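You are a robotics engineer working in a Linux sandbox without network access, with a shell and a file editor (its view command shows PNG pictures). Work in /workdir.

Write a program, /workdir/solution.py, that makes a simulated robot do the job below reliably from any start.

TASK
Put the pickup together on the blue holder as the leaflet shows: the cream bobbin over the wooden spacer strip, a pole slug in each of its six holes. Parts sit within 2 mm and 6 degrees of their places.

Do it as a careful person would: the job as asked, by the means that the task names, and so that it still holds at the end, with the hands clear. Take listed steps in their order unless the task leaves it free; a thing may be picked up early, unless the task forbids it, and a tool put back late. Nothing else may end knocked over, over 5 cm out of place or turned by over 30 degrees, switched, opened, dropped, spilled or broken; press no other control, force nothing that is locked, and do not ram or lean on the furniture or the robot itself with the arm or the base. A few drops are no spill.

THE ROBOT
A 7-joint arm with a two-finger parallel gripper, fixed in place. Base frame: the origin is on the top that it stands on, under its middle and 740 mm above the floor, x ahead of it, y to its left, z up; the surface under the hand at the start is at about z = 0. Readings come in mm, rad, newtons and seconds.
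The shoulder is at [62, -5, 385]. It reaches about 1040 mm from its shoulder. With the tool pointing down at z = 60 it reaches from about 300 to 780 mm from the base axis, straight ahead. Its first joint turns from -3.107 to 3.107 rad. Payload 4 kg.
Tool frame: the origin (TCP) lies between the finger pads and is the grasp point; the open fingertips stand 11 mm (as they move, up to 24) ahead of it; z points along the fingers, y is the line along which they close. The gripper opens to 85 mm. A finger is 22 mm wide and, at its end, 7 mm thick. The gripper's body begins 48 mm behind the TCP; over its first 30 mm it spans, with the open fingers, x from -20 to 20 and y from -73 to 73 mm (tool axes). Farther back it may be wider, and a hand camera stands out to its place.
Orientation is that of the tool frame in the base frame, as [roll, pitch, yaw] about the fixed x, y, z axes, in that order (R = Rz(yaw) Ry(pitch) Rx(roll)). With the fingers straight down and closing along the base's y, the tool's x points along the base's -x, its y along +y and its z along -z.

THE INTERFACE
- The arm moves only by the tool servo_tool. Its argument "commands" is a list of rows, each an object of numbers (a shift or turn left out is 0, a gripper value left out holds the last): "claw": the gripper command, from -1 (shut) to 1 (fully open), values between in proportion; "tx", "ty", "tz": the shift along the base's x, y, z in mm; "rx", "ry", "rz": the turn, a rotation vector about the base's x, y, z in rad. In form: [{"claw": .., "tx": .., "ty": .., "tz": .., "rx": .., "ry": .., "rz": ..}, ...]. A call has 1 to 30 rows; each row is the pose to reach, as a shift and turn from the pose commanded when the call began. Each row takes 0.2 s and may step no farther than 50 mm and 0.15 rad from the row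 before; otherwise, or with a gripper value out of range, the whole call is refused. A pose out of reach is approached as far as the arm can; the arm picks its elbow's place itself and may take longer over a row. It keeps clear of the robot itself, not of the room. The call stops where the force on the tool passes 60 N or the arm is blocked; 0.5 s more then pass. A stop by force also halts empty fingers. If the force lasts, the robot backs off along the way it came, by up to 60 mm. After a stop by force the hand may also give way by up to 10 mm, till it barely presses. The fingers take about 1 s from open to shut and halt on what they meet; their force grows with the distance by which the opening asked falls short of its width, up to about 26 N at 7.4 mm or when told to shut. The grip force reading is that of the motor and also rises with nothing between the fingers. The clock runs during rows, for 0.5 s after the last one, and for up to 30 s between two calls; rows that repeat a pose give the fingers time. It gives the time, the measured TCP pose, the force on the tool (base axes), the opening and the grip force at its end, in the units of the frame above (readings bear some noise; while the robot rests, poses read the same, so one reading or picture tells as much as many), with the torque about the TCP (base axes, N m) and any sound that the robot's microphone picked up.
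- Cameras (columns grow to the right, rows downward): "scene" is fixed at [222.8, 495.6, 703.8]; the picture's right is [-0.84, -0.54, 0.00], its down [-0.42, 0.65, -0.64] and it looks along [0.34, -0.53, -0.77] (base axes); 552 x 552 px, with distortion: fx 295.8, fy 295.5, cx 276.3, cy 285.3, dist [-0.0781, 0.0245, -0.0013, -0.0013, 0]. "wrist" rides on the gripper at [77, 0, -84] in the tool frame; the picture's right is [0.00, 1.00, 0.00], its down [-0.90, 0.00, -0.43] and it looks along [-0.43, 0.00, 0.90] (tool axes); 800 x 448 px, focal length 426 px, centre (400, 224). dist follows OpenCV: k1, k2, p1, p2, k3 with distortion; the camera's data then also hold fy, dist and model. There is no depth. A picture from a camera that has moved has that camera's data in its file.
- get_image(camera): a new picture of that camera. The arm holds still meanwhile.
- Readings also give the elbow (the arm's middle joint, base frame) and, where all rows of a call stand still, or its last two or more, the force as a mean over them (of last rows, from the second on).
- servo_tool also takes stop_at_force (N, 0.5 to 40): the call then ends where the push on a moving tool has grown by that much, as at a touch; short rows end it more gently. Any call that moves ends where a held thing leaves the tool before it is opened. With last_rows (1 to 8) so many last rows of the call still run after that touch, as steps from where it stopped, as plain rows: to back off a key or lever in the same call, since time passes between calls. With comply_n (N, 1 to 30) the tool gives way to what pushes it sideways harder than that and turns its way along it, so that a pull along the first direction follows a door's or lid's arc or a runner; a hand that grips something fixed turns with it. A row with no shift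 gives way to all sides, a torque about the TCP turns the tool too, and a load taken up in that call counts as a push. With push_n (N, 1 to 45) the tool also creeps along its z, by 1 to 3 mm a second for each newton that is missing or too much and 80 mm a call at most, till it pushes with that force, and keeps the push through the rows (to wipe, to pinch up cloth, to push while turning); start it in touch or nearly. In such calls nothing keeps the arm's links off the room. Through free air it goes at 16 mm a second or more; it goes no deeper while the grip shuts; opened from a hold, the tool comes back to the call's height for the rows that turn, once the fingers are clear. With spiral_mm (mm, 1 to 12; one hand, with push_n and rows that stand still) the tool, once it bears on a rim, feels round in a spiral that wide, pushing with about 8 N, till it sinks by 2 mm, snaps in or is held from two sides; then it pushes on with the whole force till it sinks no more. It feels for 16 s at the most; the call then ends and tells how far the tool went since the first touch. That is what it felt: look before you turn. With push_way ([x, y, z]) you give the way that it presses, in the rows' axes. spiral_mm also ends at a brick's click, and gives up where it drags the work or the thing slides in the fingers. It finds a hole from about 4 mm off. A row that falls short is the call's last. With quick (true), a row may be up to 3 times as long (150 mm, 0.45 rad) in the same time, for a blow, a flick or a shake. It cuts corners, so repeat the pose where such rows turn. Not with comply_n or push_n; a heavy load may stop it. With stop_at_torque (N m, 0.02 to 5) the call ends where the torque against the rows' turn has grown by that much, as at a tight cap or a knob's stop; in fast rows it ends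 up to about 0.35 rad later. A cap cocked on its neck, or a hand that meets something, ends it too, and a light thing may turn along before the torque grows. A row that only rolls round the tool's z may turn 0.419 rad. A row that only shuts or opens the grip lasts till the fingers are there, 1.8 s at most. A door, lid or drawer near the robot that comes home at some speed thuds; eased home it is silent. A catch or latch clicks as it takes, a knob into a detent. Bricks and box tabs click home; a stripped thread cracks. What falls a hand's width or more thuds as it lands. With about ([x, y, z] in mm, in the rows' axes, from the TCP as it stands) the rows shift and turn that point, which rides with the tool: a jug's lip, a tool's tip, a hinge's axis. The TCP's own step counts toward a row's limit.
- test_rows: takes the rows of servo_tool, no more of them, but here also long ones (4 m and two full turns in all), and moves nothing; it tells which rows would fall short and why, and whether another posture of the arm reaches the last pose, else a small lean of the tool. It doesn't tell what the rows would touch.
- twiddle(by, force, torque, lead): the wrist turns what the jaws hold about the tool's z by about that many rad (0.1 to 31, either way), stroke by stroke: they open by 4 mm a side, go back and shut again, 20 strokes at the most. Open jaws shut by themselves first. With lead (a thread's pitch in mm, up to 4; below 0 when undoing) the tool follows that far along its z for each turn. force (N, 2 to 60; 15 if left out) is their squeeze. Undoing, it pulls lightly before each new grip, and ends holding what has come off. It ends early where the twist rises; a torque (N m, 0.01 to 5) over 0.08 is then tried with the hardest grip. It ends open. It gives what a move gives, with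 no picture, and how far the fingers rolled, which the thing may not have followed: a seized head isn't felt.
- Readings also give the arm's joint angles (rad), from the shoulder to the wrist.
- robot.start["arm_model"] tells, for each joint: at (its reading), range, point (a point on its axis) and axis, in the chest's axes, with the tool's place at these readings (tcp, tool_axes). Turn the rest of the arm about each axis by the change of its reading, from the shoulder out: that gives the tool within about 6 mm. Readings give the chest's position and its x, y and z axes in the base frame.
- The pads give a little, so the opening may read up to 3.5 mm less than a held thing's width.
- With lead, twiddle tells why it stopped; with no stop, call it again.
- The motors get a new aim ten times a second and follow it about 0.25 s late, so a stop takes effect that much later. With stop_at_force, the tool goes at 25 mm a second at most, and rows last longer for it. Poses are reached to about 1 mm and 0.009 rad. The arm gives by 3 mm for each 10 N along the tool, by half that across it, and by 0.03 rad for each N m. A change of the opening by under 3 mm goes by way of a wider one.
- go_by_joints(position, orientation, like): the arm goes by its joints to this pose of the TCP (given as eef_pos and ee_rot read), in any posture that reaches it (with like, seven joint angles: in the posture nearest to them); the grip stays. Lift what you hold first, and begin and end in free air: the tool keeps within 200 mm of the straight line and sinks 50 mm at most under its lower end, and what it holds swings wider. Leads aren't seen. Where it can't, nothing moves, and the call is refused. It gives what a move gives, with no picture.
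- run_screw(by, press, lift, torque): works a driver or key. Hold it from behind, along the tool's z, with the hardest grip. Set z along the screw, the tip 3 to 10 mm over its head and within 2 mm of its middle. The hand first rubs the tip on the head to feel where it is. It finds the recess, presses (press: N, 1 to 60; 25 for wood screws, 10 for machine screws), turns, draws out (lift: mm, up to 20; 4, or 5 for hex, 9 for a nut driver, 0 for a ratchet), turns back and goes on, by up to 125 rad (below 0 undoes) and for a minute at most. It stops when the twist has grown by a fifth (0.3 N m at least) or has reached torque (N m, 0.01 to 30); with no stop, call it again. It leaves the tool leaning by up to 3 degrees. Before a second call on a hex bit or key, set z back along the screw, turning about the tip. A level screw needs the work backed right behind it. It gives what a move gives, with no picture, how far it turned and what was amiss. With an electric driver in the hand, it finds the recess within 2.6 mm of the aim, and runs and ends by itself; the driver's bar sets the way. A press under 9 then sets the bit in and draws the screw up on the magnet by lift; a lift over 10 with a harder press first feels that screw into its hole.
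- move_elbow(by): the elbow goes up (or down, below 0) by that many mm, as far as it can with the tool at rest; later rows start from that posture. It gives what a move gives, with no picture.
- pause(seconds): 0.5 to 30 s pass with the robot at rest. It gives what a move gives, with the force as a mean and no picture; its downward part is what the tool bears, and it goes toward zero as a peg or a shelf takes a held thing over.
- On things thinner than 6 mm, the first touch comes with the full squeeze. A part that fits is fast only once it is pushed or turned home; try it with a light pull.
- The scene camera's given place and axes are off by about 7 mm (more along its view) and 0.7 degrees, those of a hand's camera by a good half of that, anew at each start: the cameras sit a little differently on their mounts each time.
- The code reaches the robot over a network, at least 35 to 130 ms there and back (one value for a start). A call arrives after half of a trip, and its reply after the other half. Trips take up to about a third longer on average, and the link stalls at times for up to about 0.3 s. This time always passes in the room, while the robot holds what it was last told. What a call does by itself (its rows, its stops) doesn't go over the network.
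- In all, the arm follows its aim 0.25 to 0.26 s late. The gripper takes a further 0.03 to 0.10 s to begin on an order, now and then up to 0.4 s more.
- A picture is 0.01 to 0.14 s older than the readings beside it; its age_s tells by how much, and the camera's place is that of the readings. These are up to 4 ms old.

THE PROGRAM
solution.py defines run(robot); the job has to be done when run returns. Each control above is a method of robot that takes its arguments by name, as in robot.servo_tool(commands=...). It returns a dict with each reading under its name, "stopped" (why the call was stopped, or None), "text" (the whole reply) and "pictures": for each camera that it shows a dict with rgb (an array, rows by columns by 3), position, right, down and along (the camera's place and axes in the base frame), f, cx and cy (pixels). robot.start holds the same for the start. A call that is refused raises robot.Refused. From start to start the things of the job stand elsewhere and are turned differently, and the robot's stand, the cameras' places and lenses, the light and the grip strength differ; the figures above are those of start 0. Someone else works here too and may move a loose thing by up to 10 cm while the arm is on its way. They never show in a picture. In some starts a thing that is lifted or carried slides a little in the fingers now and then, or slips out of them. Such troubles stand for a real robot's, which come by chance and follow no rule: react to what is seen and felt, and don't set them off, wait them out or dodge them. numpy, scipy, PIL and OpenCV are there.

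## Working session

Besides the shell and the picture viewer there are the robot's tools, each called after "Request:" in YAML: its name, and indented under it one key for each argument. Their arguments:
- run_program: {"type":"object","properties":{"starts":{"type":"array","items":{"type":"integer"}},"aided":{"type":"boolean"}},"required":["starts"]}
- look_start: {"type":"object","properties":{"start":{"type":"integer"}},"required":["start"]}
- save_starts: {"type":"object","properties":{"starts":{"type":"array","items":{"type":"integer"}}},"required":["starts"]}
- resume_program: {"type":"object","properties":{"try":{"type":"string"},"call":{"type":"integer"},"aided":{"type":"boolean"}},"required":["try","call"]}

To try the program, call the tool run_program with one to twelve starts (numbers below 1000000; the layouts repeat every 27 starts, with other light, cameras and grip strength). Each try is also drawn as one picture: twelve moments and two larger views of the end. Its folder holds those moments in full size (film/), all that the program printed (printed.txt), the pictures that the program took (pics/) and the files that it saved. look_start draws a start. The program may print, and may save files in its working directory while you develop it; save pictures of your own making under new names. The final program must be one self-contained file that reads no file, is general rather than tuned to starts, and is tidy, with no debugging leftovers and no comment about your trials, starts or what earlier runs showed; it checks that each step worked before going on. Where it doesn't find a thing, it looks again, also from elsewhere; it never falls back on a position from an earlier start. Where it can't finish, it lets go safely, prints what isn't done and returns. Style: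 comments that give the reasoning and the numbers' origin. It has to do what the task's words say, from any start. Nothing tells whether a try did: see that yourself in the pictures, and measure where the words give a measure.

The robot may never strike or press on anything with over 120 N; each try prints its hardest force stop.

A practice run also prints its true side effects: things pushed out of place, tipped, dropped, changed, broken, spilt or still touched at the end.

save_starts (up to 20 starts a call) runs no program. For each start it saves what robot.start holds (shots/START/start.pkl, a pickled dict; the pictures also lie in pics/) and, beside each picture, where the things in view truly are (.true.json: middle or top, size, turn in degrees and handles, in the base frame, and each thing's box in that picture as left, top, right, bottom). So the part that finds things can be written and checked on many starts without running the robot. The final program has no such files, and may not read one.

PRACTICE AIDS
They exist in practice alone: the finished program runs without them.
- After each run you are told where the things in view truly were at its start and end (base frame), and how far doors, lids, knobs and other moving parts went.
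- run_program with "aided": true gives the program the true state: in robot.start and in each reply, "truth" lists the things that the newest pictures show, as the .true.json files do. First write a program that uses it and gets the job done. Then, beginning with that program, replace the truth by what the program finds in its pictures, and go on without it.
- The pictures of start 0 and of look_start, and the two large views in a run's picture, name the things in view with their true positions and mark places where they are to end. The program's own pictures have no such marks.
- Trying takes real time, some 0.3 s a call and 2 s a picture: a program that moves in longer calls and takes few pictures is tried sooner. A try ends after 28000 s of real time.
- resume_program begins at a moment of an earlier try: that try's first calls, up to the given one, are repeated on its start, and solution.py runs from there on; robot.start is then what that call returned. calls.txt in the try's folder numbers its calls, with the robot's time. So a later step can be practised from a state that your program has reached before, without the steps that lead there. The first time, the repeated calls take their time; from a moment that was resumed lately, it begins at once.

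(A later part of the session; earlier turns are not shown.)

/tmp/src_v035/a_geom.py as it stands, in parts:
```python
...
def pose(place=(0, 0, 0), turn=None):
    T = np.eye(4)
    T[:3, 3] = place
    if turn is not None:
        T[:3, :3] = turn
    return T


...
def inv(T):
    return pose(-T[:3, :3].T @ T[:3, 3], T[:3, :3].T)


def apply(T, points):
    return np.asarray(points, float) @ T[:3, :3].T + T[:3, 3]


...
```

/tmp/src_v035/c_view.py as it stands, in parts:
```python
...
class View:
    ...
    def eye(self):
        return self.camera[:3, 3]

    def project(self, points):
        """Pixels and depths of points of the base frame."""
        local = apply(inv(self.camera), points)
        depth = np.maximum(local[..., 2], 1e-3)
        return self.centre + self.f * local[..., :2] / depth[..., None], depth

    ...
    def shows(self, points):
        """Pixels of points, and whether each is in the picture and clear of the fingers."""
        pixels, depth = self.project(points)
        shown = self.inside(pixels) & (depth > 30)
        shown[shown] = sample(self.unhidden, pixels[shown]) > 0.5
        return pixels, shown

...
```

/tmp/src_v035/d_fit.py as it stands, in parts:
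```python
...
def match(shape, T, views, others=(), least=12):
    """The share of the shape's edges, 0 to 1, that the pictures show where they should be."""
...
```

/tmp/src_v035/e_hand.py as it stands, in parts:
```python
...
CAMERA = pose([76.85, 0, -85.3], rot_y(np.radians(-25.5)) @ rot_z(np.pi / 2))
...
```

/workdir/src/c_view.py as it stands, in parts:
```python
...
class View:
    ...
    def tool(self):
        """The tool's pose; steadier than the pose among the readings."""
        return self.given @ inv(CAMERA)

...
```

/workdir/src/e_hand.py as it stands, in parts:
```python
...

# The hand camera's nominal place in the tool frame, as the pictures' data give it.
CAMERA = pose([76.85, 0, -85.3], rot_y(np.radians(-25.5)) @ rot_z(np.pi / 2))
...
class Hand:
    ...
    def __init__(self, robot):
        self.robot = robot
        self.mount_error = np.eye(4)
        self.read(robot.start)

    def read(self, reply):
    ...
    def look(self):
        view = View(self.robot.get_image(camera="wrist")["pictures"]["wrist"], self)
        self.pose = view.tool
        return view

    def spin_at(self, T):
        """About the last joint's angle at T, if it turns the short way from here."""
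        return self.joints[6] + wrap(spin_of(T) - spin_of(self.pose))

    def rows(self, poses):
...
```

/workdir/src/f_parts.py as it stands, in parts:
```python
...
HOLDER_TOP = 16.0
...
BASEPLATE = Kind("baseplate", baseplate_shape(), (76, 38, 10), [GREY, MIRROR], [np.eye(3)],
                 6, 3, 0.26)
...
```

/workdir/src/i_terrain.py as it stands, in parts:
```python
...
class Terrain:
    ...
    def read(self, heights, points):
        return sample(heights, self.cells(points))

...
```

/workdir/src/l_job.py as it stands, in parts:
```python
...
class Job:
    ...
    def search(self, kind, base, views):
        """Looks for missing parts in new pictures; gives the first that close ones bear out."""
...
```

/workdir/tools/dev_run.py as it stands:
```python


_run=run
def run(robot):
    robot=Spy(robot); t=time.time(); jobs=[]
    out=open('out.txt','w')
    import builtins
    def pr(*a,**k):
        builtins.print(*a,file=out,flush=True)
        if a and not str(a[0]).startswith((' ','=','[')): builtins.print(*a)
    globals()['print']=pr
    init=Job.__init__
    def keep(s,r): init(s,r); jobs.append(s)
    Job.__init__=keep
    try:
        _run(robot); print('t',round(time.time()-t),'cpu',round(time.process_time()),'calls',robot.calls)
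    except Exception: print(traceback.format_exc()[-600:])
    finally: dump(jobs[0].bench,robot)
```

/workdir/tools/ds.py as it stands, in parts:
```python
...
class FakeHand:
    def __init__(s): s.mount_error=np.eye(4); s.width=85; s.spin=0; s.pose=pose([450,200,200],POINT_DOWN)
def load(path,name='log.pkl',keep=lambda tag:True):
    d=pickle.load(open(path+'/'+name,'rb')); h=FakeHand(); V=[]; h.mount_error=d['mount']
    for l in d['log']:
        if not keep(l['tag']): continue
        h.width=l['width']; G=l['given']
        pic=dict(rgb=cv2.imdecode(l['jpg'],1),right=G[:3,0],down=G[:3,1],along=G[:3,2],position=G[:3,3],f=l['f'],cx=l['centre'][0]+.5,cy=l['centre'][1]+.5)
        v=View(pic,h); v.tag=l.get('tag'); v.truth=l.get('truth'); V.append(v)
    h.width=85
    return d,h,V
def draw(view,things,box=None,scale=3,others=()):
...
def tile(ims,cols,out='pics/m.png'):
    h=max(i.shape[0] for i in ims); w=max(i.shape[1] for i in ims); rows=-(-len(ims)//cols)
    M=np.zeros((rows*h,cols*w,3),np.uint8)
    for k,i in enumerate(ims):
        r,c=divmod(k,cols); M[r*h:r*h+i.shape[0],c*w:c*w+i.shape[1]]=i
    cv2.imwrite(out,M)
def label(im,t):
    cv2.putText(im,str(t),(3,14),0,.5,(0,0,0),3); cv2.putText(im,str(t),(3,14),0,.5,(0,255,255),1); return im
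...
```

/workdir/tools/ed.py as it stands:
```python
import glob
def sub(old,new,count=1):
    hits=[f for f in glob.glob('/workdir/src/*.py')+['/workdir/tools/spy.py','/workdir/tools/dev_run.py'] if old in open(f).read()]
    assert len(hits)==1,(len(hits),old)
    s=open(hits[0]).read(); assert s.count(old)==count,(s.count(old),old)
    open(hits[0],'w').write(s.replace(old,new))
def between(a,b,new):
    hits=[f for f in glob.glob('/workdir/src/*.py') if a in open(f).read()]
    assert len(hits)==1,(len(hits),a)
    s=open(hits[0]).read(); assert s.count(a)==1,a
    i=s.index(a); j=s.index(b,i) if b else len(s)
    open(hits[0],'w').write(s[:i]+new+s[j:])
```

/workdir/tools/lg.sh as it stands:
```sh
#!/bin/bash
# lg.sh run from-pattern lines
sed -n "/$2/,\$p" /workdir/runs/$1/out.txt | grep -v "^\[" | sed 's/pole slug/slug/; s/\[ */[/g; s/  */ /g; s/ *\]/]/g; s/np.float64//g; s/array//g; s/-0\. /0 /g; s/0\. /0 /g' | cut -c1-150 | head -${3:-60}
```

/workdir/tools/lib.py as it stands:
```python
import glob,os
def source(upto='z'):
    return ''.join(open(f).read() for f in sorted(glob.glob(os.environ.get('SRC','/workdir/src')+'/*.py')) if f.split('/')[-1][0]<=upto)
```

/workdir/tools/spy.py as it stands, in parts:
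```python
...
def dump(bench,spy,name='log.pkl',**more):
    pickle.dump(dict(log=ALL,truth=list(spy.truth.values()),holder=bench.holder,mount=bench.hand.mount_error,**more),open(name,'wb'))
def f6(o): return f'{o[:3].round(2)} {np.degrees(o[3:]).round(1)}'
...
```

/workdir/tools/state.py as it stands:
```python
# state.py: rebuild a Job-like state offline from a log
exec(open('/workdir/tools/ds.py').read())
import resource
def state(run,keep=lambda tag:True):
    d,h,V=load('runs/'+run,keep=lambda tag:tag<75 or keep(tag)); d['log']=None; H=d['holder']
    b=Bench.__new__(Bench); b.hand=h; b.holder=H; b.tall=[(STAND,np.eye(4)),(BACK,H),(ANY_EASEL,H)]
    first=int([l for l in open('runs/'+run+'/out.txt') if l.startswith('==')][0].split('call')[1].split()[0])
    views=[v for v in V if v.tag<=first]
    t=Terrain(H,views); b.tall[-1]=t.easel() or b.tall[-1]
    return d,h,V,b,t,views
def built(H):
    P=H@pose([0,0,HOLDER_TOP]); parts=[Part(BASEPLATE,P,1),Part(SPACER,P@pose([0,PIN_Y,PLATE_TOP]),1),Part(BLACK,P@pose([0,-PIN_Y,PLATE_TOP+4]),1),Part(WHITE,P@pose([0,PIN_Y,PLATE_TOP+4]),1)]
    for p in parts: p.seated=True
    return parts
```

```bash
cd /workdir && python3 - <<'E'
import sys; sys.path.insert(0,'tools')
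from ed import *
sub('''# The hand camera's nominal place in the tool frame, as the pictures' data give it.''','''# The hand camera's usual place in the tool frame, as the pictures' data give it.''')
sub('''        self.robot = robot
        self.mount_error = np.eye(4)
''','''        self.robot = robot
        self.mount, self.mount_error = CAMERA, np.eye(4)
        self.mount_readings = []
''')
sub('''["pictures"]["wrist"], self)
        self.pose = view.tool
''','''["pictures"]["wrist"], self)
        # The camera's given place on the tool can be 4 mm from the usual one; its axes are the
        # same. Each reading of the tool's place tells it to 0.2 mm.
        axes = view.given[:3, :3] @ CAMERA[:3, :3].T
        self.mount_readings.append((view.given[:3, 3] - self.reply["eef_pos"]) @ axes)
        self.mount = pose(np.median(self.mount_readings, 0), CAMERA[:3, :3])
        self.pose = view.tool
''')
sub('return self.given @ inv(CAMERA)','return self.given @ inv(self.hand.mount)')
sub("mount=bench.hand.mount_error,","mount=bench.hand.mount_error,given_mount=bench.hand.mount,readings=np.array(bench.hand.mount_readings),")
s=open('tools/ds.py').read()
s=s.replace("def __init__(s): s.mount_error=np.eye(4);","def __init__(s): s.mount=CAMERA; s.mount_error=np.eye(4);").replace("h.mount_error=d['mount']\n","h.mount_error=d['mount']; h.mount=d.get('given_mount',CAMERA)\n")
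open('tools/ds.py','w').write(s)
E
cat > /tmp/v4.py <<'E'
exec(open('/workdir/tools/state.py').read())
d,h,V=load('runs/042_start289',keep=lambda t:236<t<440)
print([v.tag for v in V])
H=d['holder']; P=H@pose([0,0,HOLDER_TOP])
ims=[]
for tag in (245,247,257,345,360):
    v=min(V,key=lambda v:abs(v.tag-tag))
    ims.append(label(draw(v,[(BASEPLATE.shape,P)],(v.project(apply(P,[0,0,12]))[0],(300,200)),2),v.tag))
tile(ims,3)
E
timeout 300 python3 /tmp/v4.py
```

```text
[238, 243, 245, 247, 249, 252, 255, 257, 259, 262, 265, 267, 269, 272, 275, 277, 279, 282, 285, 287, 289, 292, 295, 297, 299, 302, 305, 307, 309, 312, 315, 317, 319, 322, 328, 330, 332, 334, 336, 338, 340, 342, 344, 346, 348, 350, 354, 356, 359, 363, 370, 372, 374, 377, 379, 382, 386, 393, 395, 397, 399, 401, 403, 405, 407, 409, 411, 413, 415, 419, 421, 424, 428, 430, 432, 434, 437]
```

View /workdir/pics/m.png

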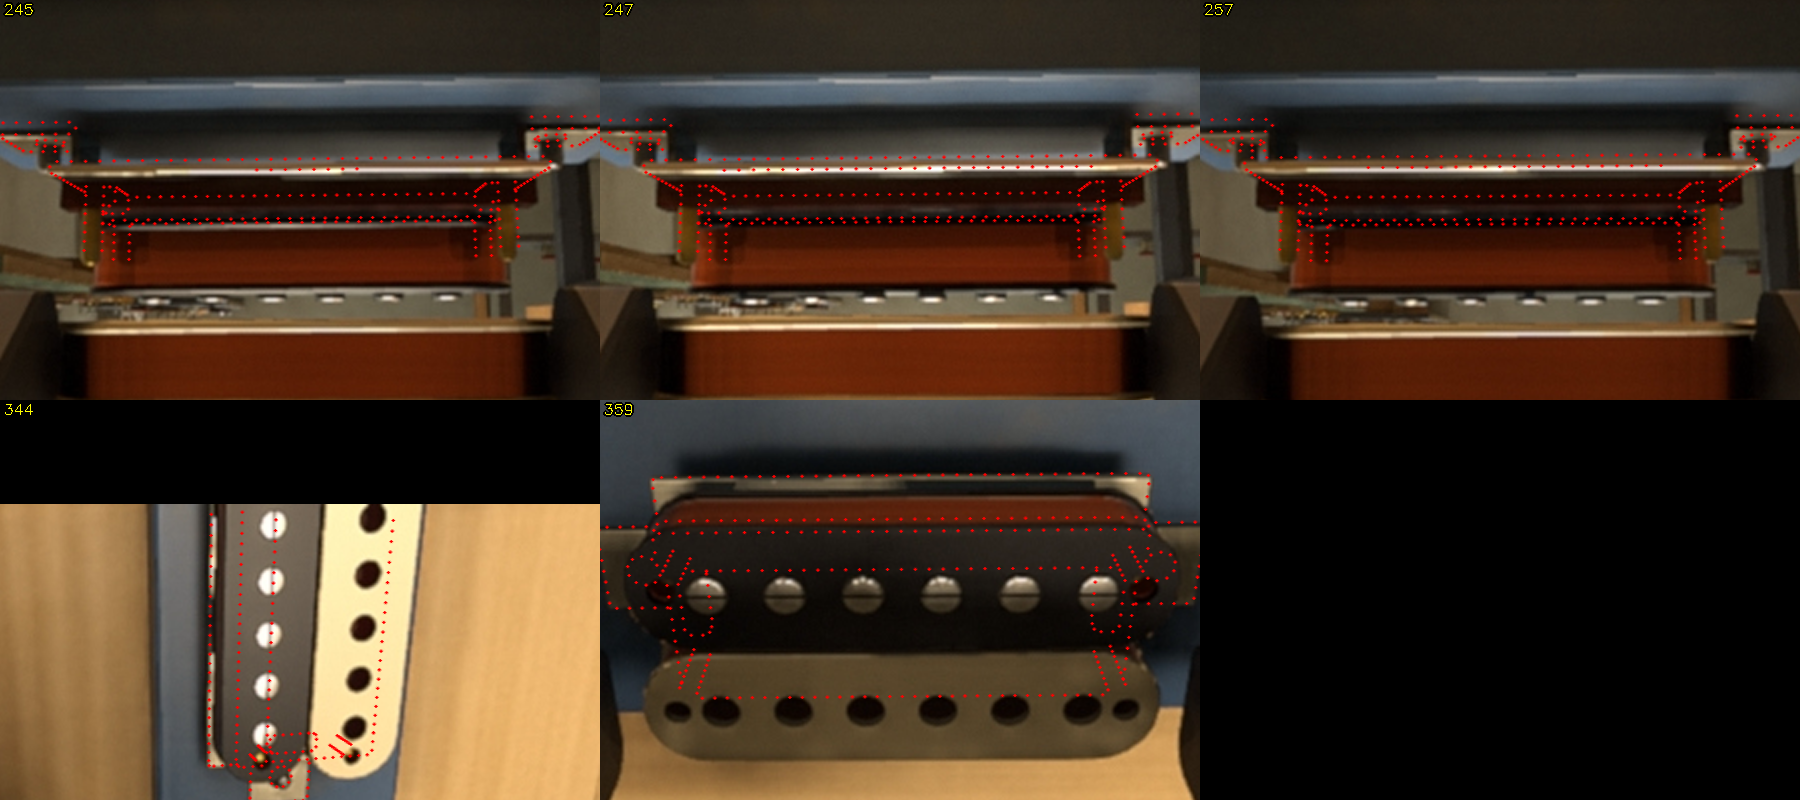

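```bash
cd /workdir && cat > /tmp/v5.py <<'E'
import re,glob,numpy as np
for f in sorted(glob.glob('runs/03[2-4]*/out.txt')+glob.glob('runs/042*/out.txt')):
    kind=None; cum=np.zeros(2); mx={'plate':0,'cream':0}; stage='holder'; notes=[]; puts=0; cur=None; lo=1
    for l in open(f):
        m=re.match(r'== (.*?) call',l)
        if m:
            if cur: notes.append(f'{cur} puts {puts}'); cur=None
            kind=m[1]; s='holder' if kind=='baseplate' else 'cream' if 'slug' in kind else 'plate'
            if s!=stage: cum=np.zeros(2); stage=s
        m=re.match(r'  base (\S+) \[ *(\S+) +(\S+)',l)
        if m and stage!='holder': cum+=[float(m[2]),float(m[3])]; mx[stage]=max(mx[stage],np.hypot(*cum)); lo=min(lo,float(m[1]))
        m=re.search(r'refit .* tilt (\d+)',l)
        if m: tilt=int(m[1])
        m=re.search(r'plan cost (\S+) goal 0.0 .* lean (\d+)',l)
        if m and (int(m[2])>20 or tilt>25 and tilt<160): cur=f'{kind[:6]} tilt {tilt} lean {m[2]}'; puts=0
        if l.startswith('  put'): puts+=1
    print(f[5:-8],'drift %.1f %.1f'%(mx['plate'],mx['cream']),'low',lo,'; '.join(notes))
E
python3 /tmp/v5.py
```

```text
032_start108 drift 1.0 1.3 low 0.6 
032_start109 drift 1.0 2.1 low 0.51 
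032_start110 drift 0.8 1.4 low 0.55 
032_start111 drift 0.4 1.6 low 0.57 
032_start112 drift 0.6 1.8 low 0.57 
032_start113 drift 1.6 1.5 low 0.43 magnet tilt 0 lean 50 puts 0
032_start114 drift 1.1 1.7 low 0.51 magnet tilt 0 lean 25 puts 1
032_start115 drift 0.5 1.2 low 0.63 
032_start116 drift 1.3 1.8 low 0.61 basepl tilt 34 lean 8 puts 1; cream  tilt 34 lean 35 puts 1
033_start117 drift 1.0 2.1 low 0.56 
033_start118 drift 1.1 1.8 low 0.49 
033_start119 drift 0.4 1.7 low 0.52 
033_start120 drift 0.5 1.5 low 0.47 
033_start121 drift 0.6 1.2 low 0.48 
033_start122 drift 1.4 2.0 low 0.42 
033_start123 drift 0.8 1.5 low 0.54 
033_start124 drift 1.3 1.2 low 0.44 cream  tilt 24 lean 26 puts 1
033_start125 drift 1.0 1.3 low 0.53 cream  tilt 41 lean 35 puts 1
034_start126 drift 1.0 1.8 low 0.5 
034_start127 drift 4.4 1.4 low 0.56 cream  tilt 90 lean 35 puts 8
034_start128 drift 2.0 1.5 low 0.42 
034_start129 drift 0.9 1.8 low 0.51 
034_start130 drift 1.3 2.3 low 0.51 
034_start131 drift 0.7 2.2 low 0.52 
034_start132 drift 0.4 1.1 low 0.57 pole s tilt 0 lean 25 puts 2
034_start133 drift 0.5 0.9 low 0.59 
034_start134 drift 0.6 1.9 low 0.53 
042_start1011 drift 1.2 1.8 low 0.54 
042_start1014 drift 1.2 2.9 low 0.54 
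042_start204 drift 0.7 1.4 low 0.49 
042_start233 drift 1.1 1.0 low 0.48 cream  tilt 41 lean 35 puts 2
042_start242 drift 0.9 0.0 low 0.42 
042_start255 drift 0.7 1.5 low 0.47 
042_start280 drift 0.4 1.6 low 0.62 
042_start289 drift 8.0 1.5 low 0.13 cream  tilt 90 lean 35 puts 8
042_start296 drift 1.3 1.8 low 0.59 
```

```bash
cd /workdir && tools/lg.sh 042_start296 "== cream" 400 | grep -v "^ base\|^ centre\|^ in hand\|^ miss\|^ stuck\|elbow\|ELBOW" | cut -c1-125 | head -150
```

```text
== cream bobbin call 220 t 294
 refit cream bobbin 0.77>0.78 moved [0.2 -0.1 -0.2] lean 0.0 T:[-0.2 -0.4 -0.] tilt 0
 plan cost 0.98 goal 0.0 w 70.9 open 79.9 tip [0 0 3.] lift 0.0 lean 0
 sighted 0.01 [0 0 0.] tool off [-0.27 0.57 -11.6]
cream bobbin: it isn't under the fingers
== cream bobbin call 230 t 307
 refit cream bobbin 0.78>0.00 moved [-0.3 -6.4 11.5] lean 90.0 T:[-34. 73.1 -5.5] tilt 0
 search 6 [(([431., 227., 5.]), (0.78))]
 refit cream bobbin 0.78>0.78 moved [0.4 0 0.6] lean 0.0 T:[-0.2 0 0.] tilt 0
 plan cost 1.14 goal 0.0 w 70.9 open 79.9 tip [0 0 2.] lift 0.0 lean 0
 sighted 0.73 [-0.21 0.3 0.] tool off [1.47 -0.15 -13.06]
 sighted 0.70 [0.12 -0.08 0.] tool off [0.26 -0.36 0.32]
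 shut 71.7 [0.3, 0.1, -0.7]
 grip 71.7 for 70.9
 put (0, 0) [-0.09 0.01 0.1] True lift 0.0 [-0.6, 0.0, 1.8]
== cream bobbin call 278 t 356
 refit cream bobbin 0.78>0.74 moved [-0.1 -0.1 0.3] lean 0.0 T:[-0.3 -0.6 0.2] tilt 0
== slug call 285 t 364
 refit slug 0.54>0.54 moved [0 0.2 -0.7] lean 0.0 T:[-0.3 -0.7 0.8] tilt 0
 plan cost 1.28 goal 0.0 w 4.8 open 13.8 tip [6. 0 4.6] lift 8.1 lean 0
 sighted 0.41 [-0.4 0.18 0.] tool off [2.85 -0.47 -17.09]
 sighted 0.54 [0 0.13 0.] tool off [0.39 -0.13 0.59]
 shut 4.5 [-0.2, -0.3, 0.7]
 grip 4.5 for 4.8
 put (0, 0) [0.35 0.48 7.64] True lift 8.1 [-1.2, 0.1, 0.4]
== slug call 314 t 392
 refit slug 0.54>1.00 moved [0 0 0.] lean 0.0 T:[0.1 0.1 -0.5] tilt 0
== slug call 321 t 397
 refit slug 0.53>0.54 moved [0.6 0.4 -0.4] lean 0.0 T:[-0.6 -0.9 0.8] tilt 0
 plan cost 1.28 goal 0.0 w 4.8 open 13.8 tip [-6. 0 4.6] lift 8.1 lean 0
 sighted 0.40 [-0.83 0.63 0.] tool off [0.66 -0.44 -15.51]
 sighted 0.53 [-0.26 0.01 0.] tool off [0.97 0.19 0.13]
 shut 5.0 [-0.9, -0.3, -0.6]
 grip 5.0 for 4.8
 put (0, 0) [-0.27 0.83 7.06] False lift 8.1 [-0.3, -0.1, 1.1]
== slug call 351 t 426
 refit slug 0.54>1.00 moved [0 0 0.] lean 0.0 T:[-0.4 -0.5 -0.5] tilt 0
== slug call 358 t 432
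 refit slug 0.45>0.57 moved [0.2 0 -0.7] lean 0.0 T:[-0.1 -0.3 0.3] tilt 0
 plan cost 1.95 goal 0.0 w 4.8 open 13.8 tip [-5.9 0 5.7] lift 8.1 lean 8
 sighted 0.50 [-0.32 -0.12 -0.04] tool off [1.66 1.35 -15.86]
 sighted 0.54 [-0.04 0.33 -0.01] tool off [0.02 -0.01 0.44]
 shut 4.8 [0.8, 1.0, -0.8]
 grip 4.8 for 4.8
 put (0, 0) [0.29 0.11 6.66] False lift 8.1 [-0.3, 0.3, 0.8]
== slug call 388 t 462
 refit slug 0.57>1.00 moved [0 0 0.] lean 0.0 T:[-0.3 -0.2 -0.5] tilt 0
== slug call 395 t 467
 refit slug 0.35>0.64 moved [0.2 -0.5 -0.7] lean 0.0 T:[-0.3 0.1 0.3] tilt 0
 plan cost 1.28 goal 0.0 w 4.8 open 13.8 tip [-6. 0 4.6] lift 8.1 lean 0
 sighted 0.43 [-0.13 -0.18 0.] tool off [1.19 0.4 -15.94]
 sighted 0.64 [0.07 0.27 0.] tool off [-0.38 -0.08 0.44]
 shut 4.7 [0.7, 0.0, -0.1]
 grip 4.7 for 4.8
 put (0, 0) [0.17 0.38 11.75] True lift 8.1 [-0.7, -0.2, 0.0]
 put (0, 0) [-0.92 -0.08 7.73] True lift 8.1 [0.3, -0.7, 0.1]
== slug call 436 t 504
 refit slug 0.64>1.00 moved [0 0 0.] lean 0.0 T:[-0.7 -1. -0.5] tilt 0
== slug call 443 t 509
 refit slug 0.50>0.38 moved [1.2 -1. 0.3] lean 90.0 T:[0.2 -0.2 0.5] tilt 90
 drag [-6.9 16.6 0.] True
 felt inf over ground 2.7
== slug call 456 t 554
 refit slug 0.38>0.00 moved [-2.6 -0.4 -0.3] lean 90.0 T:[4.2 -2.6 -2.2] tilt 90
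 search 6 [(([769., -62., 2.]), (0.44))]
 refit slug 0.44>0.52 moved [-0.1 -0.7 -0.2] lean 90.0 T:[-0.1 -0.2 -0.4] tilt 90
 plan cost 11.00 goal 3 w 4.8 open 13.8 tip [-6.9 0 9.5] lift 0.0 lean 52
 sighted 0.37 [0.02 0.05 0.02] tool off [12.29 1.32 -5.23]
 sighted 0.54 [0.05 -0.04 0.07] tool off [1.06 -0.4 -0.24]
 STOP 492 servo_tool stopped in row 1: the held thing left the tool; the commanded pose is now the measured one [757. -76. 28
 shut 0.0 [-0.5, -0.6, 0.3]
 grip 0.0 for 4.8
slug: the fingers didn't get it
== slug call 494 t 636
 refit slug 0.00>0.00 moved [0 0 0.] lean 0.0 T:[6.5 -8. -0.5] tilt 0
 refit slug 0.52>0.30 moved [0 0.3 0.2] lean 90.0 T:[-1.4 0.6 -0.4] tilt 90
 plan cost 12.02 goal 10.129314864441406 w 4.8 open 13.8 tip [1.5 0 10.] lift 0.0 lean 0
 sighted 0.33 [-0.02 0.18 0.] tool off [-1.31 -0.64 -10.44]
 sighted 0.25 [0 0 0.] tool off [0.69 -0.56 1.08]
 shut 4.9 [0.2, 0.1, 0.7]
 grip 4.9 for 4.8
 put (0, 0) [0.11 -0.21 0.32] True lift 0.0 [0.4, 0.0, 0.1]
== slug call 527 t 694
 refit slug 0.30>0.53 moved [0 -0.1 -0.5] lean 90.0 T:[-0.2 -0.9 0.1] tilt 90
 plan cost 8.19 goal 3 w 4.8 open 13.8 tip [-7.6 0 4.1] lift 0.0 lean 58
 sighted 0.70 [0.24 0.19 0.39] tool off [11.23 0.36 -5.08]
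 sighted 0.67 [-0.05 0.19 -0.08] tool off [-0.41 -0.09 -0.43]
 shut 4.9 [-0.2, 0.6, -0.3]
 grip 4.9 for 4.8
 put (0, 0) [0.04 -0.74 0.56] True lift 0.0 [0.2, 0.1, 0.7]
== slug call 556 t 735
 refit slug 0.53>0.48 moved [-0.5 0.1 -0.3] lean 0.0 T:[-0.1 -0.5 0.8] tilt 0
 plan cost 1.28 goal 0.0 w 4.8 open 13.8 tip [6. 0 4.6] lift 8.1 lean 0
 sighted 0.55 [-0.19 0.2 0.] tool off [0.99 1.08 -17.81]
 sighted 0.57 [-0.13 -0.07 0.] tool off [-0.19 -0.56 -0.54]
 shut 4.6 [-0.3, 0.2, 0.4]
 grip 4.6 for 4.8
 put (0, 0) [-0.27 -0.24 6.78] False lift 8.1 [0.2, 0.0, 0.1]
== slug call 588 t 768
 refit slug 0.48>1.00 moved [0 0 0.] lean 0.0 T:[-0.9 -0.4 -0.5] tilt 0
== slug call 595 t 774
 refit slug 0.45>0.43 moved [-0.5 -0.1 0.1] lean 90.0 T:[-0.6 0.2 -0.4] tilt 90
 plan cost 11.56 goal 9.535872552424774 w 4.8 open 13.8 tip [1.5 0 -0.] lift 0.0 lean 0
 sighted 0.64 [-0.01 -0.1 0.] tool off [0.36 -1.23 -11.34]
 sighted 0.68 [-0.1 0.2 0.] tool off [0.16 -0.03 1.18]
 shut 4.3 [-0.7, 0.3, -0.9]
 grip 4.3 for 4.8
 put (0, 0) [0.6 0.12 0.31] True lift 0.0 [-1.2, -0.5, 0.3]
== slug call 620 t 826
 refit slug 0.43>0.66 moved [0 0 0.] lean 90.0 T:[-0.1 -0.2 0.1] tilt 90
 plan cost 7.31 goal 3 w 4.8 open 13.8 tip [-7.4 0 8.4] lift 0.0 lean 58
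 sighted 0.57 [0.25 -0.05 0.39] tool off [8.52 -1.43 -6.45]
 sighted 0.60 [0.04 0.1 0.07] tool off [-0.15 0.26 -0.42]
 shut 0.0 [0.5, -0.3, 0.6]
 grip 0.0 for 4.8
slug: the fingers didn't get it
== slug call 640 t 847
 refit slug 0.00>0.00 moved [0 0 0.] lean 0.0 T:[6.4 -7.6 -0.5] tilt 0
 refit slug 0.66>0.07 moved [0 0.6 5.8] lean 90.0 T:[1.4 -6.7 0.1] tilt 90
 search 6 [(([523., -38., 11.]), (0.7))]
 refit slug 0.70>0.65 moved [0.5 0.3 0.3] lean 90.0 T:[-0.1 -0.9 0.1] tilt 90
 plan cost 10.03 goal 3 w 4.8 open 13.8 tip [-6.7 0 5.8] lift 0.0 lean 52
 sighted 0.58 [0.1 -0.36 0.12] tool off [10.14 -0.21 -6.95]
 sighted 0.53 [-0.02 0.15 -0.03] tool off [0.2 0.27 -0.04]
 shut 0.0 [0.1, 0.1, 0.3]
 grip 0.0 for 4.8
slug: the fingers didn't get it
== slug call 684 t 900
 refit slug 0.00>0.00 moved [0 0 0.] lean 0.0 T:[6.2 -7.5 -0.6] tilt 0
 refit slug 0.65>0.05 moved [0 2.7 -5.5] lean 90.0 T:[-4.2 -4.1 0.1] tilt 90
 search 6 [(([518., -48., 11.]), (0.68))]
 refit slug 0.68>0.64 moved [0.4 0.5 -0.2] lean 90.0 T:[0.1 -0.1 0.1] tilt 90
 plan cost 10.75 goal 3 w 4.8 open 13.8 tip [-6.7 0 5.8] lift 0.0 lean 52
 sighted 0.33 [-0.07 0.08 -0.09] tool off [9.55 -0.03 -8.16]
 sighted 0.31 [-0.08 0.11 -0.1] tool off [0.05 -1.22 -0.17]
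 shut 0.0 [0.1, -0.1, 0.4]
 grip 0.0 for 4.8
slug: the fingers didn't get it
== slug call 727 t 975
 refit slug 0.00>0.00 moved [0 0 0.] lean 0.0 T:[6.4 -7.4 -0.6] tilt 0
 refit slug 0.64>0.00 moved [0 -1.6 0.3] lean 90.0 T:[6.7 -6.4 0.1] tilt 90
 search 6 [(([524., -53., 11.]), (0.62))]
 refit slug 0.62>0.53 moved [0.3 0 -0.1] lean 90.0 T:[0 -0.5 0.1] tilt 90
 plan cost 7.55 goal 3 w 4.8 open 13.8 tip [-7.6 0 5.9] lift 0.0 lean 58
 sighted 0.63 [0.06 0.17 0.1] tool off [9.88 -1.05 -6.59]
 sighted 0.62 [0.11 -0.08 0.18] tool off [-0.33 0.03 -0.11]
 shut 0.0 [-0.2, -0.3, -0.2]
 grip 0.0 for 4.8
slug: the fingers didn't get it
== slug call 771 t 1041
```

```bash
cd /workdir && cat > /tmp/v6.py <<'E'
import re,glob,numpy as np
rows=[]
for f in sorted(glob.glob('runs/03[1-4]*/out.txt')+glob.glob('runs/04*/out.txt')):
    t=open(f).read()
    for blk in t.split('== ')[1:]:
        if not blk.startswith('pole slug'): continue
        m=re.search(r'plan cost (\S+) goal (\S+) w (\S+) open (\S+) tip \[(.*?)\] lift \S+ lean (\d+)',blk)
        r=re.findall(r'refit .* lean (\S+) T:\[(.*?)\] tilt (\d+)',blk)
        s=re.search(r'shut (\S+)',blk); g=re.search(r'grip (\S+) for',blk)
        if not(m and r and s and g) or r[-1][0]!='90.0': continue
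        off=re.findall(r'tool off \[(.*?)\]',blk)[-1]
        rows.append((f[6:8]+'s'+f[14:-8],blk.split()[3],int(m[6]),m[3],m[4],' '.join(m[5].split()),' '.join(r[-1][1].split()),' '.join(off.split()),float(s[1]),float(g[1]),'put' in blk,'left the tool' in blk))
for lo,hi in ((0,20),(20,48),(48,55),(55,70)):
    R=[r for r in rows if lo<=r[2]<hi]; print(lo,hi,len(R),'got',sum(r[9]>1 for r in R),'put',sum(r[10] for r in R))
for r in rows:
    if r[2]>30: print(*r[:3],'w',r[3],r[4],'tip',r[5],'| T',r[6],'| off',r[7],'|',r[8],r[9],'ok' if r[10] else 'FAIL','left' if r[11] else '')
E
python3 /tmp/v6.py
```

```text
0 20 22 got 22 put 21
20 48 1 got 1 put 1
48 55 7 got 1 put 1
55 70 28 got 21 put 18
31s17 560 58 w 4.8 13.8 tip -7.4 -0. 3.7 | T -0.4 0. -0.1 | off 0.6 0.17 0.63 | 4.7 4.7 ok 
31s18 486 58 w 4.8 13.8 tip -7.4 0. 3.7 | T -0.1 0.9 -0.4 | off 0.06 -0.26 0.15 | 4.8 4.8 ok 
31s23 471 58 w 4.8 13.8 tip -7.4 0. 10.2 | T 0.6 -0.6 0.3 | off -0.34 -0.06 -0.78 | 4.8 4.8 ok 
31s26 423 58 w 4.8 13.8 tip -7.4 -0. 10.2 | T -0. -0.2 -0.1 | off 0.38 0.75 0.11 | 4.9 4.9 ok 
31s26 514 58 w 4.8 13.8 tip -7.4 -0. 8.4 | T -0.4 0.4 -0.1 | off 0.11 -0.35 -0.45 | 0.1 0.1 FAIL 
31s26 535 58 w 4.8 13.8 tip -7.6 -0. 4.1 | T -0.7 -0.6 -0.1 | off -0.7 -0.13 -0.88 | 4.7 4.7 ok 
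31s38 526 58 w 4.8 13.8 tip -7.7 -0. 9.8 | T -0.8 -0.2 -0.2 | off -0.34 0.15 -0.27 | 4.8 4.8 ok 
32s112 500 58 w 4.8 13.8 tip -7.6 -0. 4.1 | T 0.5 0.2 -0.1 | off 0.12 -0.29 0.13 | 4.8 4.8 ok 
33s119 807 58 w 4.8 13.8 tip -7.4 0. 8.4 | T -0.2 -0.5 -0.4 | off -0.37 -0.18 0.05 | 4.6 4.6 ok 
33s120 493 58 w 4.8 13.8 tip -7.4 0. 8.4 | T 0. 0.3 -0.1 | off 0.47 -0. -0.09 | 4.8 4.8 ok 
34s126 467 58 w 4.8 13.8 tip -7.8 0. 2.5 | T -0.6 0.6 -0. | off -0.14 -0.53 -0.46 | 4.7 4.7 ok 
34s129 556 58 w 4.8 13.8 tip -7.4 -0. 3.7 | T 0.6 0.2 -0.1 | off 0.2 0. -0.09 | 5.0 5.0 FAIL left
34s129 661 58 w 4.8 13.8 tip -7.6 0. 4.1 | T 0.1 0.2 -0.1 | off -0.33 0.44 -0.41 | 4.8 4.8 FAIL left
34s129 684 58 w 4.8 13.8 tip -7.6 0. 4.1 | T 0.7 0.4 -0.1 | off 0.01 -0.27 0.33 | 4.6 4.6 ok 
34s130 481 58 w 4.8 13.8 tip -7.4 0. 10.2 | T -0.1 -0.2 0.8 | off 0.16 0.03 -0.18 | 5.0 5.0 ok 
34s131 496 52 w 4.8 13.8 tip -6.7 0. 5.8 | T 0.1 -0.3 -0.1 | off -0.18 -0.45 -0.29 | 0.1 0.1 FAIL 
34s131 583 58 w 4.8 13.8 tip -7.4 0. 3.7 | T 0.6 0.7 -0.1 | off 0.34 0.43 -0.26 | 4.8 4.8 ok 
34s131 735 58 w 4.8 13.8 tip -7.4 0. 8.4 | T 0.4 -0.3 -0.1 | off -0.07 0.49 -0.38 | 0.0 0.0 FAIL left
34s131 806 52 w 4.8 13.8 tip -6.7 0. 5.8 | T 0.2 0.5 -0.1 | off -0.38 0.06 -0.69 | 0.0 0.0 FAIL 
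34s131 877 58 w 4.8 13.8 tip -7.4 -0. 8.4 | T 0.6 0.5 -0.1 | off 0.3 0.56 0.14 | 0.0 0.0 FAIL 
34s131 948 58 w 4.8 13.8 tip -7.5 0. 2.1 | T -0.3 0.1 -0.1 | off -0.14 -0.02 -0.15 | 4.8 4.8 FAIL left
34s131 1015 58 w 4.8 13.8 tip -7.4 -0. 10.2 | T 0.8 -0.3 -0.1 | off 0.51 0.11 0.1 | 4.7 4.7 ok 
34s134 530 58 w 4.8 13.8 tip -7.4 0. 8.4 | T 0.2 0.6 0.2 | off 0.25 -0.68 -0.28 | 0.1 0.1 FAIL 
34s134 550 58 w 4.8 13.8 tip -7.6 0. 5.9 | T 0.4 0.4 0.2 | off 0.12 -0.09 0.28 | 4.7 4.7 ok 
34s134 650 52 w 4.8 13.8 tip -6.8 -0. -0.6 | T -0.2 0.6 -0.4 | off 0.74 0.2 -0.74 | 0.0 0.0 FAIL left
34s134 668 52 w 4.8 13.8 tip -6.8 0. -0.6 | T 0.8 -0.3 -0.4 | off 0.69 -0.49 -0.56 | 5.0 5.0 ok 
42s1011 503 58 w 4.8 13.8 tip -7.4 -0. 8.4 | T -0. 0.2 -0.2 | off -0.01 -0.47 -0.24 | 0.0 0.0 FAIL 
42s1011 574 58 w 4.8 13.8 tip -7.4 0. 8.4 | T -0.3 0.1 -0.2 | off 0.08 0.46 0.01 | 4.4 4.4 ok 
42s255 490 58 w 4.8 13.8 tip -7.4 0. 8.4 | T 0. 1.1 -0.1 | off 0.24 0.12 -0.06 | 4.4 4.4 ok 
42s296 456 52 w 4.8 13.8 tip -6.9 0. 9.5 | T -0.1 -0.2 -0.4 | off 1.06 -0.4 -0.24 | 0.0 0.0 FAIL left
42s296 527 58 w 4.8 13.8 tip -7.6 0. 4.1 | T -0.2 -0.9 0.1 | off -0.41 -0.09 -0.43 | 4.9 4.9 ok 
42s296 620 58 w 4.8 13.8 tip -7.4 0. 8.4 | T -0.1 -0.2 0.1 | off -0.15 0.26 -0.42 | 0.0 0.0 FAIL 
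42s296 640 52 w 4.8 13.8 tip -6.7 -0. 5.8 | T -0.1 -0.9 0.1 | off 0.2 0.27 -0.04 | 0.0 0.0 FAIL 
42s296 684 52 w 4.8 13.8 tip -6.7 0. 5.8 | T 0.1 -0.1 0.1 | off 0.05 -1.22 -0.17 | 0.0 0.0 FAIL 
42s296 727 58 w 4.8 13.8 tip -7.6 -0. 5.9 | T -0. -0.5 0.1 | off -0.33 0.03 -0.11 | 0.0 0.0 FAIL 
42s296 1013 45 w 4.8 13.8 tip -5.8 -0. 9.7 | T -0.1 -0.9 0.1 | off -0.35 0.01 0.28 | 4.5 4.5 ok 
```

```bash
cd /workdir; tools/lg.sh 042_start296 "call 771" 400 | grep -v "^ base\|^ centre\|^ in hand\|^ miss\|^ stuck\|elbow\|ELBOW" | cut -c1-170 | head -32; echo; echo 233; grep -n "left the tool" runs/042_start233/out.txt | cut -c1-200;  tools/lg.sh 042_start233 "left the tool" 400 | grep -v "^ base\|^ centre\|^ in hand\|^ miss\|^ stuck\|elbow\|ELBOW\|sighted\|shut" | cut -c1-170 | head -90
```

```text
== slug call 771 t 1041
 refit slug 0.00>0.00 moved [0 0 0.] lean 0.0 T:[6.4 -7.6 -0.6] tilt 0
 refit slug 0.53>0.00 moved [0 -1.5 0.9] lean 90.0 T:none
 search 6 [(([620., -42., 51.]), (0.21))]
 refit slug 0.21>0.10 moved [1.5 0.4 -0.2] lean 90.0 T:[-19.2 -13.9 -4.7] tilt 0
 search 6 [(([356., -108., 2.]), (0.18))]
 refit slug 0.18>0.16 moved [0.1 -0.1 -0.2] lean 90.0 T:none
 search 6 [(([584., -27., 32.]), (0.18))]
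 refit slug 0.18>0.15 moved [0.1 0.1 4.1] lean 0.0 T:[10.1 -22. 8.9] tilt 0
 search 18 [(([543., -192., 2.]), (0.24))]
 refit slug 0.24>0.19 moved [-0.7 -0.2 0.2] lean 90.0 T:[0 -0.3 -0.4] tilt 90
 search 18 [(([558., -38., 23.]), (0.23))]
 refit slug 0.23>0.15 moved [-0.1 0.1 0.] lean 90.0 T:[35.8 -11. 21.5] tilt 0
 search 18 [(([629., -47., 55.]), (0.2))]
 refit slug 0.20>0.01 moved [1.3 0.2 2.5] lean 0.0 T:[-13.8 -23.1 -12.3] tilt 0
 search 28 [(([544., -288., 4.]), (0.25))]
 refit slug 0.25>0.11 moved [-0.8 -0.4 2.9] lean 0.0 T:[0.3 95.8 -4.7] tilt 90
 search 28 [(([529., -290., 4.]), (0.22))]
 refit slug 0.22>0.10 moved [0.7 -0.4 2.8] lean 0.0 T:none
 search 28 [(([634., -81., 32.]), (0.21))]
 refit slug 0.21>0.12 moved [0.4 0.2 -0.6] lean 0.0 T:[-11.8 4.1 13.2] tilt 0
slug: it wasn't found
== slug call 944 t 1358
 refit slug 0.00>0.00 moved [0 0 0.] lean 0.0 T:[6.2 -7.4 -0.6] tilt 0
 search 18 [(([543., -193., 1.]), (0.21))]
 refit slug 0.21>0.36 moved [-1.3 -0.9 0.5] lean 90.0 T:[0.1 -0.2 -0.4] tilt 90
 plan cost 11.39 goal 9.420636037961607 w 13.3 open 22.3 tip [1.1 -9. 6.9] lift 0.0 lean 0
 sighted 0.32 [0.24 0.31 0.] tool off [-1.36 1.46 -8.42]
 sighted 0.32 [-0.17 -0.15 0.] tool off [-0.33 -0.86 1.48]
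 shut 13.7 [-0.2, 0.1, 0.1]
 grip 13.7 for 13.3
 put (0, 0) [-0.43 -0.18 0.73] True lift 0.0 [-0.9, 0.0, 1.5]

233
200:  STOP 507 servo_tool stopped in row 12: the held thing left the tool; the commanded pose is now the measured on [588.  11.  92.]
201:pole slug: stopped in row 12: the held thing left the tool; the commanded pose is now the measured one
 STOP 507 servo_tool stopped in row 12: the held thing left the tool; the commanded pose is now the measured on [588. 11. 92.]
slug: stopped in row 12: the held thing left the tool; the commanded pose is now the measured one
== slug call 509 t 556
 refit slug 0.00>0.00 moved [0 0 0.] lean 0.0 T:[6.5 -6.5 -0.8] tilt 0
 search 6 [(([478., 87., 12.]), (0.24))]
 refit slug 0.24>0.12 moved [-0.4 -0.6 -0.] lean 90.0 T:none
 search 6 [(([478., 87., 12.]), (0.24))]
 refit slug 0.24>0.12 moved [-0.4 -0.5 0.1] lean 90.0 T:none
 search 6 [(([478., 87., 12.]), (0.24))]
 refit slug 0.24>0.12 moved [-0.6 -0.5 0.1] lean 90.0 T:none
 search 18 [(([586., -27., 34.]), (0.19))]
 refit slug 0.19>0.12 moved [-0.4 0 2.1] lean 0.0 T:[8.5 -22.4 9.] tilt 0
 search 18 [(([357., -108., 3.]), (0.15))]
 refit slug 0.15>0.13 moved [0.5 -0.3 -0.1] lean 90.0 T:none
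 search 18 []
 search 28 [(([478., 80., 12.]), (0.3))]
 refit slug 0.30>0.18 moved [0.3 0.2 0.] lean 90.0 T:none
 search 28 [(([551., -281., 4.]), (0.25))]
 refit slug 0.25>0.07 moved [-0.3 0.5 0.7] lean 0.0 T:none
 search 28 [(([597., 62., 12.]), (0.2))]
 refit slug 0.20>0.08 moved [-0.4 -0.3 -0.] lean 90.0 T:[35.7 52.4 -10.4] tilt 90
slug: it wasn't found
== slug call 669 t 830
 refit slug 0.00>0.00 moved [0 0 0.] lean 0.0 T:[6.4 -6.5 -0.8] tilt 0
 search 18 [(([642., -78., 33.]), (0.18))]
 refit slug 0.18>0.06 moved [0.2 0.3 1.6] lean 0.0 T:[-19. -1.8 10.5] tilt 0
 search 18 [(([635., -68., 61.]), (0.17))]
 refit slug 0.17>0.01 moved [0.6 0.5 -1.8] lean 0.0 T:[-12.5 -11.6 -13.8] tilt 0
 search 18 [(([612., -69., 57.]), (0.25))]
 refit slug 0.25>0.14 moved [-1.8 -0.2 1.] lean 90.0 T:[-2.8 4. -13.8] tilt 0
 search 28 [(([646., -184., 17.]), (0.22))]
 refit slug 0.22>0.11 moved [1.2 1. 6.8] lean 90.0 T:[-27.6 99.3 29.] tilt 0
 search 28 [(([653., -177., 17.]), (0.2))]
 refit slug 0.20>0.05 moved [-1.7 -0.6 2.1] lean 90.0 T:[-31.6 96.8 25.9] tilt 0
 search 28 [(([543., -274., 5.]), (0.19))]
 refit slug 0.19>0.13 moved [0.1 -0.4 -0.] lean 0.0 T:none
slug: it wasn't found
== slug call 803 t 1054
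 refit slug 0.00>0.00 moved [0 0 0.] lean 0.0 T:[6.4 -6.6 -0.8] tilt 0
 search 18 []
 search 28 [(([636., -83., 34.]), (0.2))]
 refit slug 0.20>0.00 moved [-0.6 -0.7 1.6] lean 0.0 T:[-12. 4.5 9.] tilt 0
 search 28 [(([518., -310., 7.]), (0.16))]
 refit slug 0.16>0.12 moved [-0.2 -3.5 0.5] lean 90.0 T:none
 search 28 [(([609., -41., 56.]), (0.15))]
 refit slug 0.15>0.18 moved [1.1 0.3 0.] lean 0.0 T:[-15.6 -8.1 -11.] tilt 0
 plan cost 1.28 goal 0.0 w 4.8 open 13.8 tip [-6. 0 5.6] lift 7.1 lean 0
 grip 0.1 for 4.8
slug: the fingers didn't get it
== slug call 931 t 1242
 refit slug 0.00>0.00 moved [0 0 0.] lean 0.0 T:[6.6 -6.3 -0.8] tilt 0
 refit slug 0.18>0.08 moved [0.5 1.4 2.8] lean 0.0 T:[-16.1 -9.4 -13.8] tilt 0
 search 6 [(([478., 87., 13.]), (0.24))]
 refit slug 0.24>0.06 moved [-0.6 -0.3 -0.3] lean 90.0 T:none
 search 6 [(([478., 87., 13.]), (0.24))]
 refit slug 0.24>0.07 moved [-0.4 -0.4 -2.8] lean 90.0 T:none
 search 6 [(([478., 87., 13.]), (0.24))]
 refit slug 0.24>0.08 moved [-0.7 -0.4 -3.3] lean 90.0 T:none
 search 18 [(([355., -109., 2.]), (0.18))]
 refit slug 0.18>0.15 moved [-0.7 -1. 0.] lean 90.0 T:none
 search 18 []
 search 28 [(([586., -25., 33.]), (0.21))]
 refit slug 0.21>0.12 moved [0.5 -0.1 3.] lean 0.0 T:[7.5 -23.6 8.5] tilt 0
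 search 28 [(([678., -216., 17.]), (0.19))]
 refit slug 0.19>0.01 moved [-2.3 -0.4 -2.1] lean 90.0 T:[-61.1 146.9 25.9] tilt 0
 search 28 [(([647., -183., 18.]), (0.19))]
 refit slug 0.19>0.00 moved [0.4 0.3 -0.5] lean 90.0 T:[-23.5 104.4 27.7] tilt 0
slug: it wasn't found
Stopped: the slug couldn't be put in.
Not in place: slug.
t 3912 cpu 503 calls 1091
```

```bash
cd /workdir && cat > /tmp/v7.py <<'E'
exec(open('/workdir/tools/state.py').read())
ims=[]
for run,lo,hi in (('042_start233',508,800),('042_start296',775,1010)):
    d,h,V=load('runs/'+run,keep=lambda t:lo<t<hi); H=d['holder']
    L=[t for v in V for t in v.truth if t['name']=='pole slug' and t['centre'][2]<30]
    c=np.array(L[-1]['centre'] if run[-3:]=='233' else L[0]['centre']); print(run,L[0],L[-1]['centre'],apply(inv(H),c))
    vs=[v for v in V if v.shows(c[None])[1][0]]
    print([(v.tag,int(np.linalg.norm(v.eye-c))) for v in vs])
    vs=sorted(vs,key=lambda v:np.linalg.norm(v.eye-c))[:10]
    for v in vs: ims.append(label(draw(v,[],(v.project(c)[0],(90,70)),3),f'{run[-3:]} {v.tag} {np.linalg.norm(v.eye-c):.0f}'))
tile(ims,5)
E
timeout 300 python3 /tmp/v7.py
```

```text
042_start233 {'name': 'pole slug', 'centre': [633.0, 115.0, 2.0], 'size': [5.0, 5.0, 14.0], 'yaw': -131.0, 'tilt': 90, 'foot_top_z': [0.0, 5.0]} [633.0, 115.0, 2.0] [ 103.43 -133.55   -6.69]
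[(512, 271), (514, 285), (516, 316), (518, 258), (520, 295), (524, 325), (526, 293), (528, 260), (564, 291), (566, 328), (568, 391), (579, 251), (581, 283), (583, 338), (631, 325), (633, 295), (641, 277), (643, 270), (645, 291), (653, 194), (665, 188), (667, 205), (669, 225), (671, 271), (673, 287), (675, 316), (693, 286), (695, 318), (705, 241), (707, 234), (709, 266), (711, 329), (763, 324), (765, 276), (777, 241), (779, 260), (781, 308)]
042_start296 {'name': 'pole slug', 'centre': [543.0, -193.0, 2.0], 'size': [5.0, 5.0, 14.0], 'yaw': -104.0, 'tilt': 90, 'foot_top_z': [-1.0, 5.0]} [505.0, -39.0, 17.0] [-50.44 148.15  -6.54]
[(792, 244), (800, 281), (816, 313), (818, 264), (820, 252), (822, 272), (832, 303), (834, 286), (836, 304), (838, 340), (843, 362), (853, 173), (855, 176), (857, 175), (859, 245), (861, 257), (863, 292), (865, 251), (867, 284), (876, 247), (878, 271), (880, 322), (890, 299), (892, 257), (894, 260), (896, 290), (898, 342), (904, 284), (906, 275), (928, 206), (930, 208), (934, 205), (936, 208), (938, 231), (942, 248), (952, 243), (954, 230), (956, 244), (958, 286), (970, 254), (972, 264), (974, 285), (989, 175), (991, 176), (993, 173), (998, 135), (1000, 135), (1003, 127)]
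```

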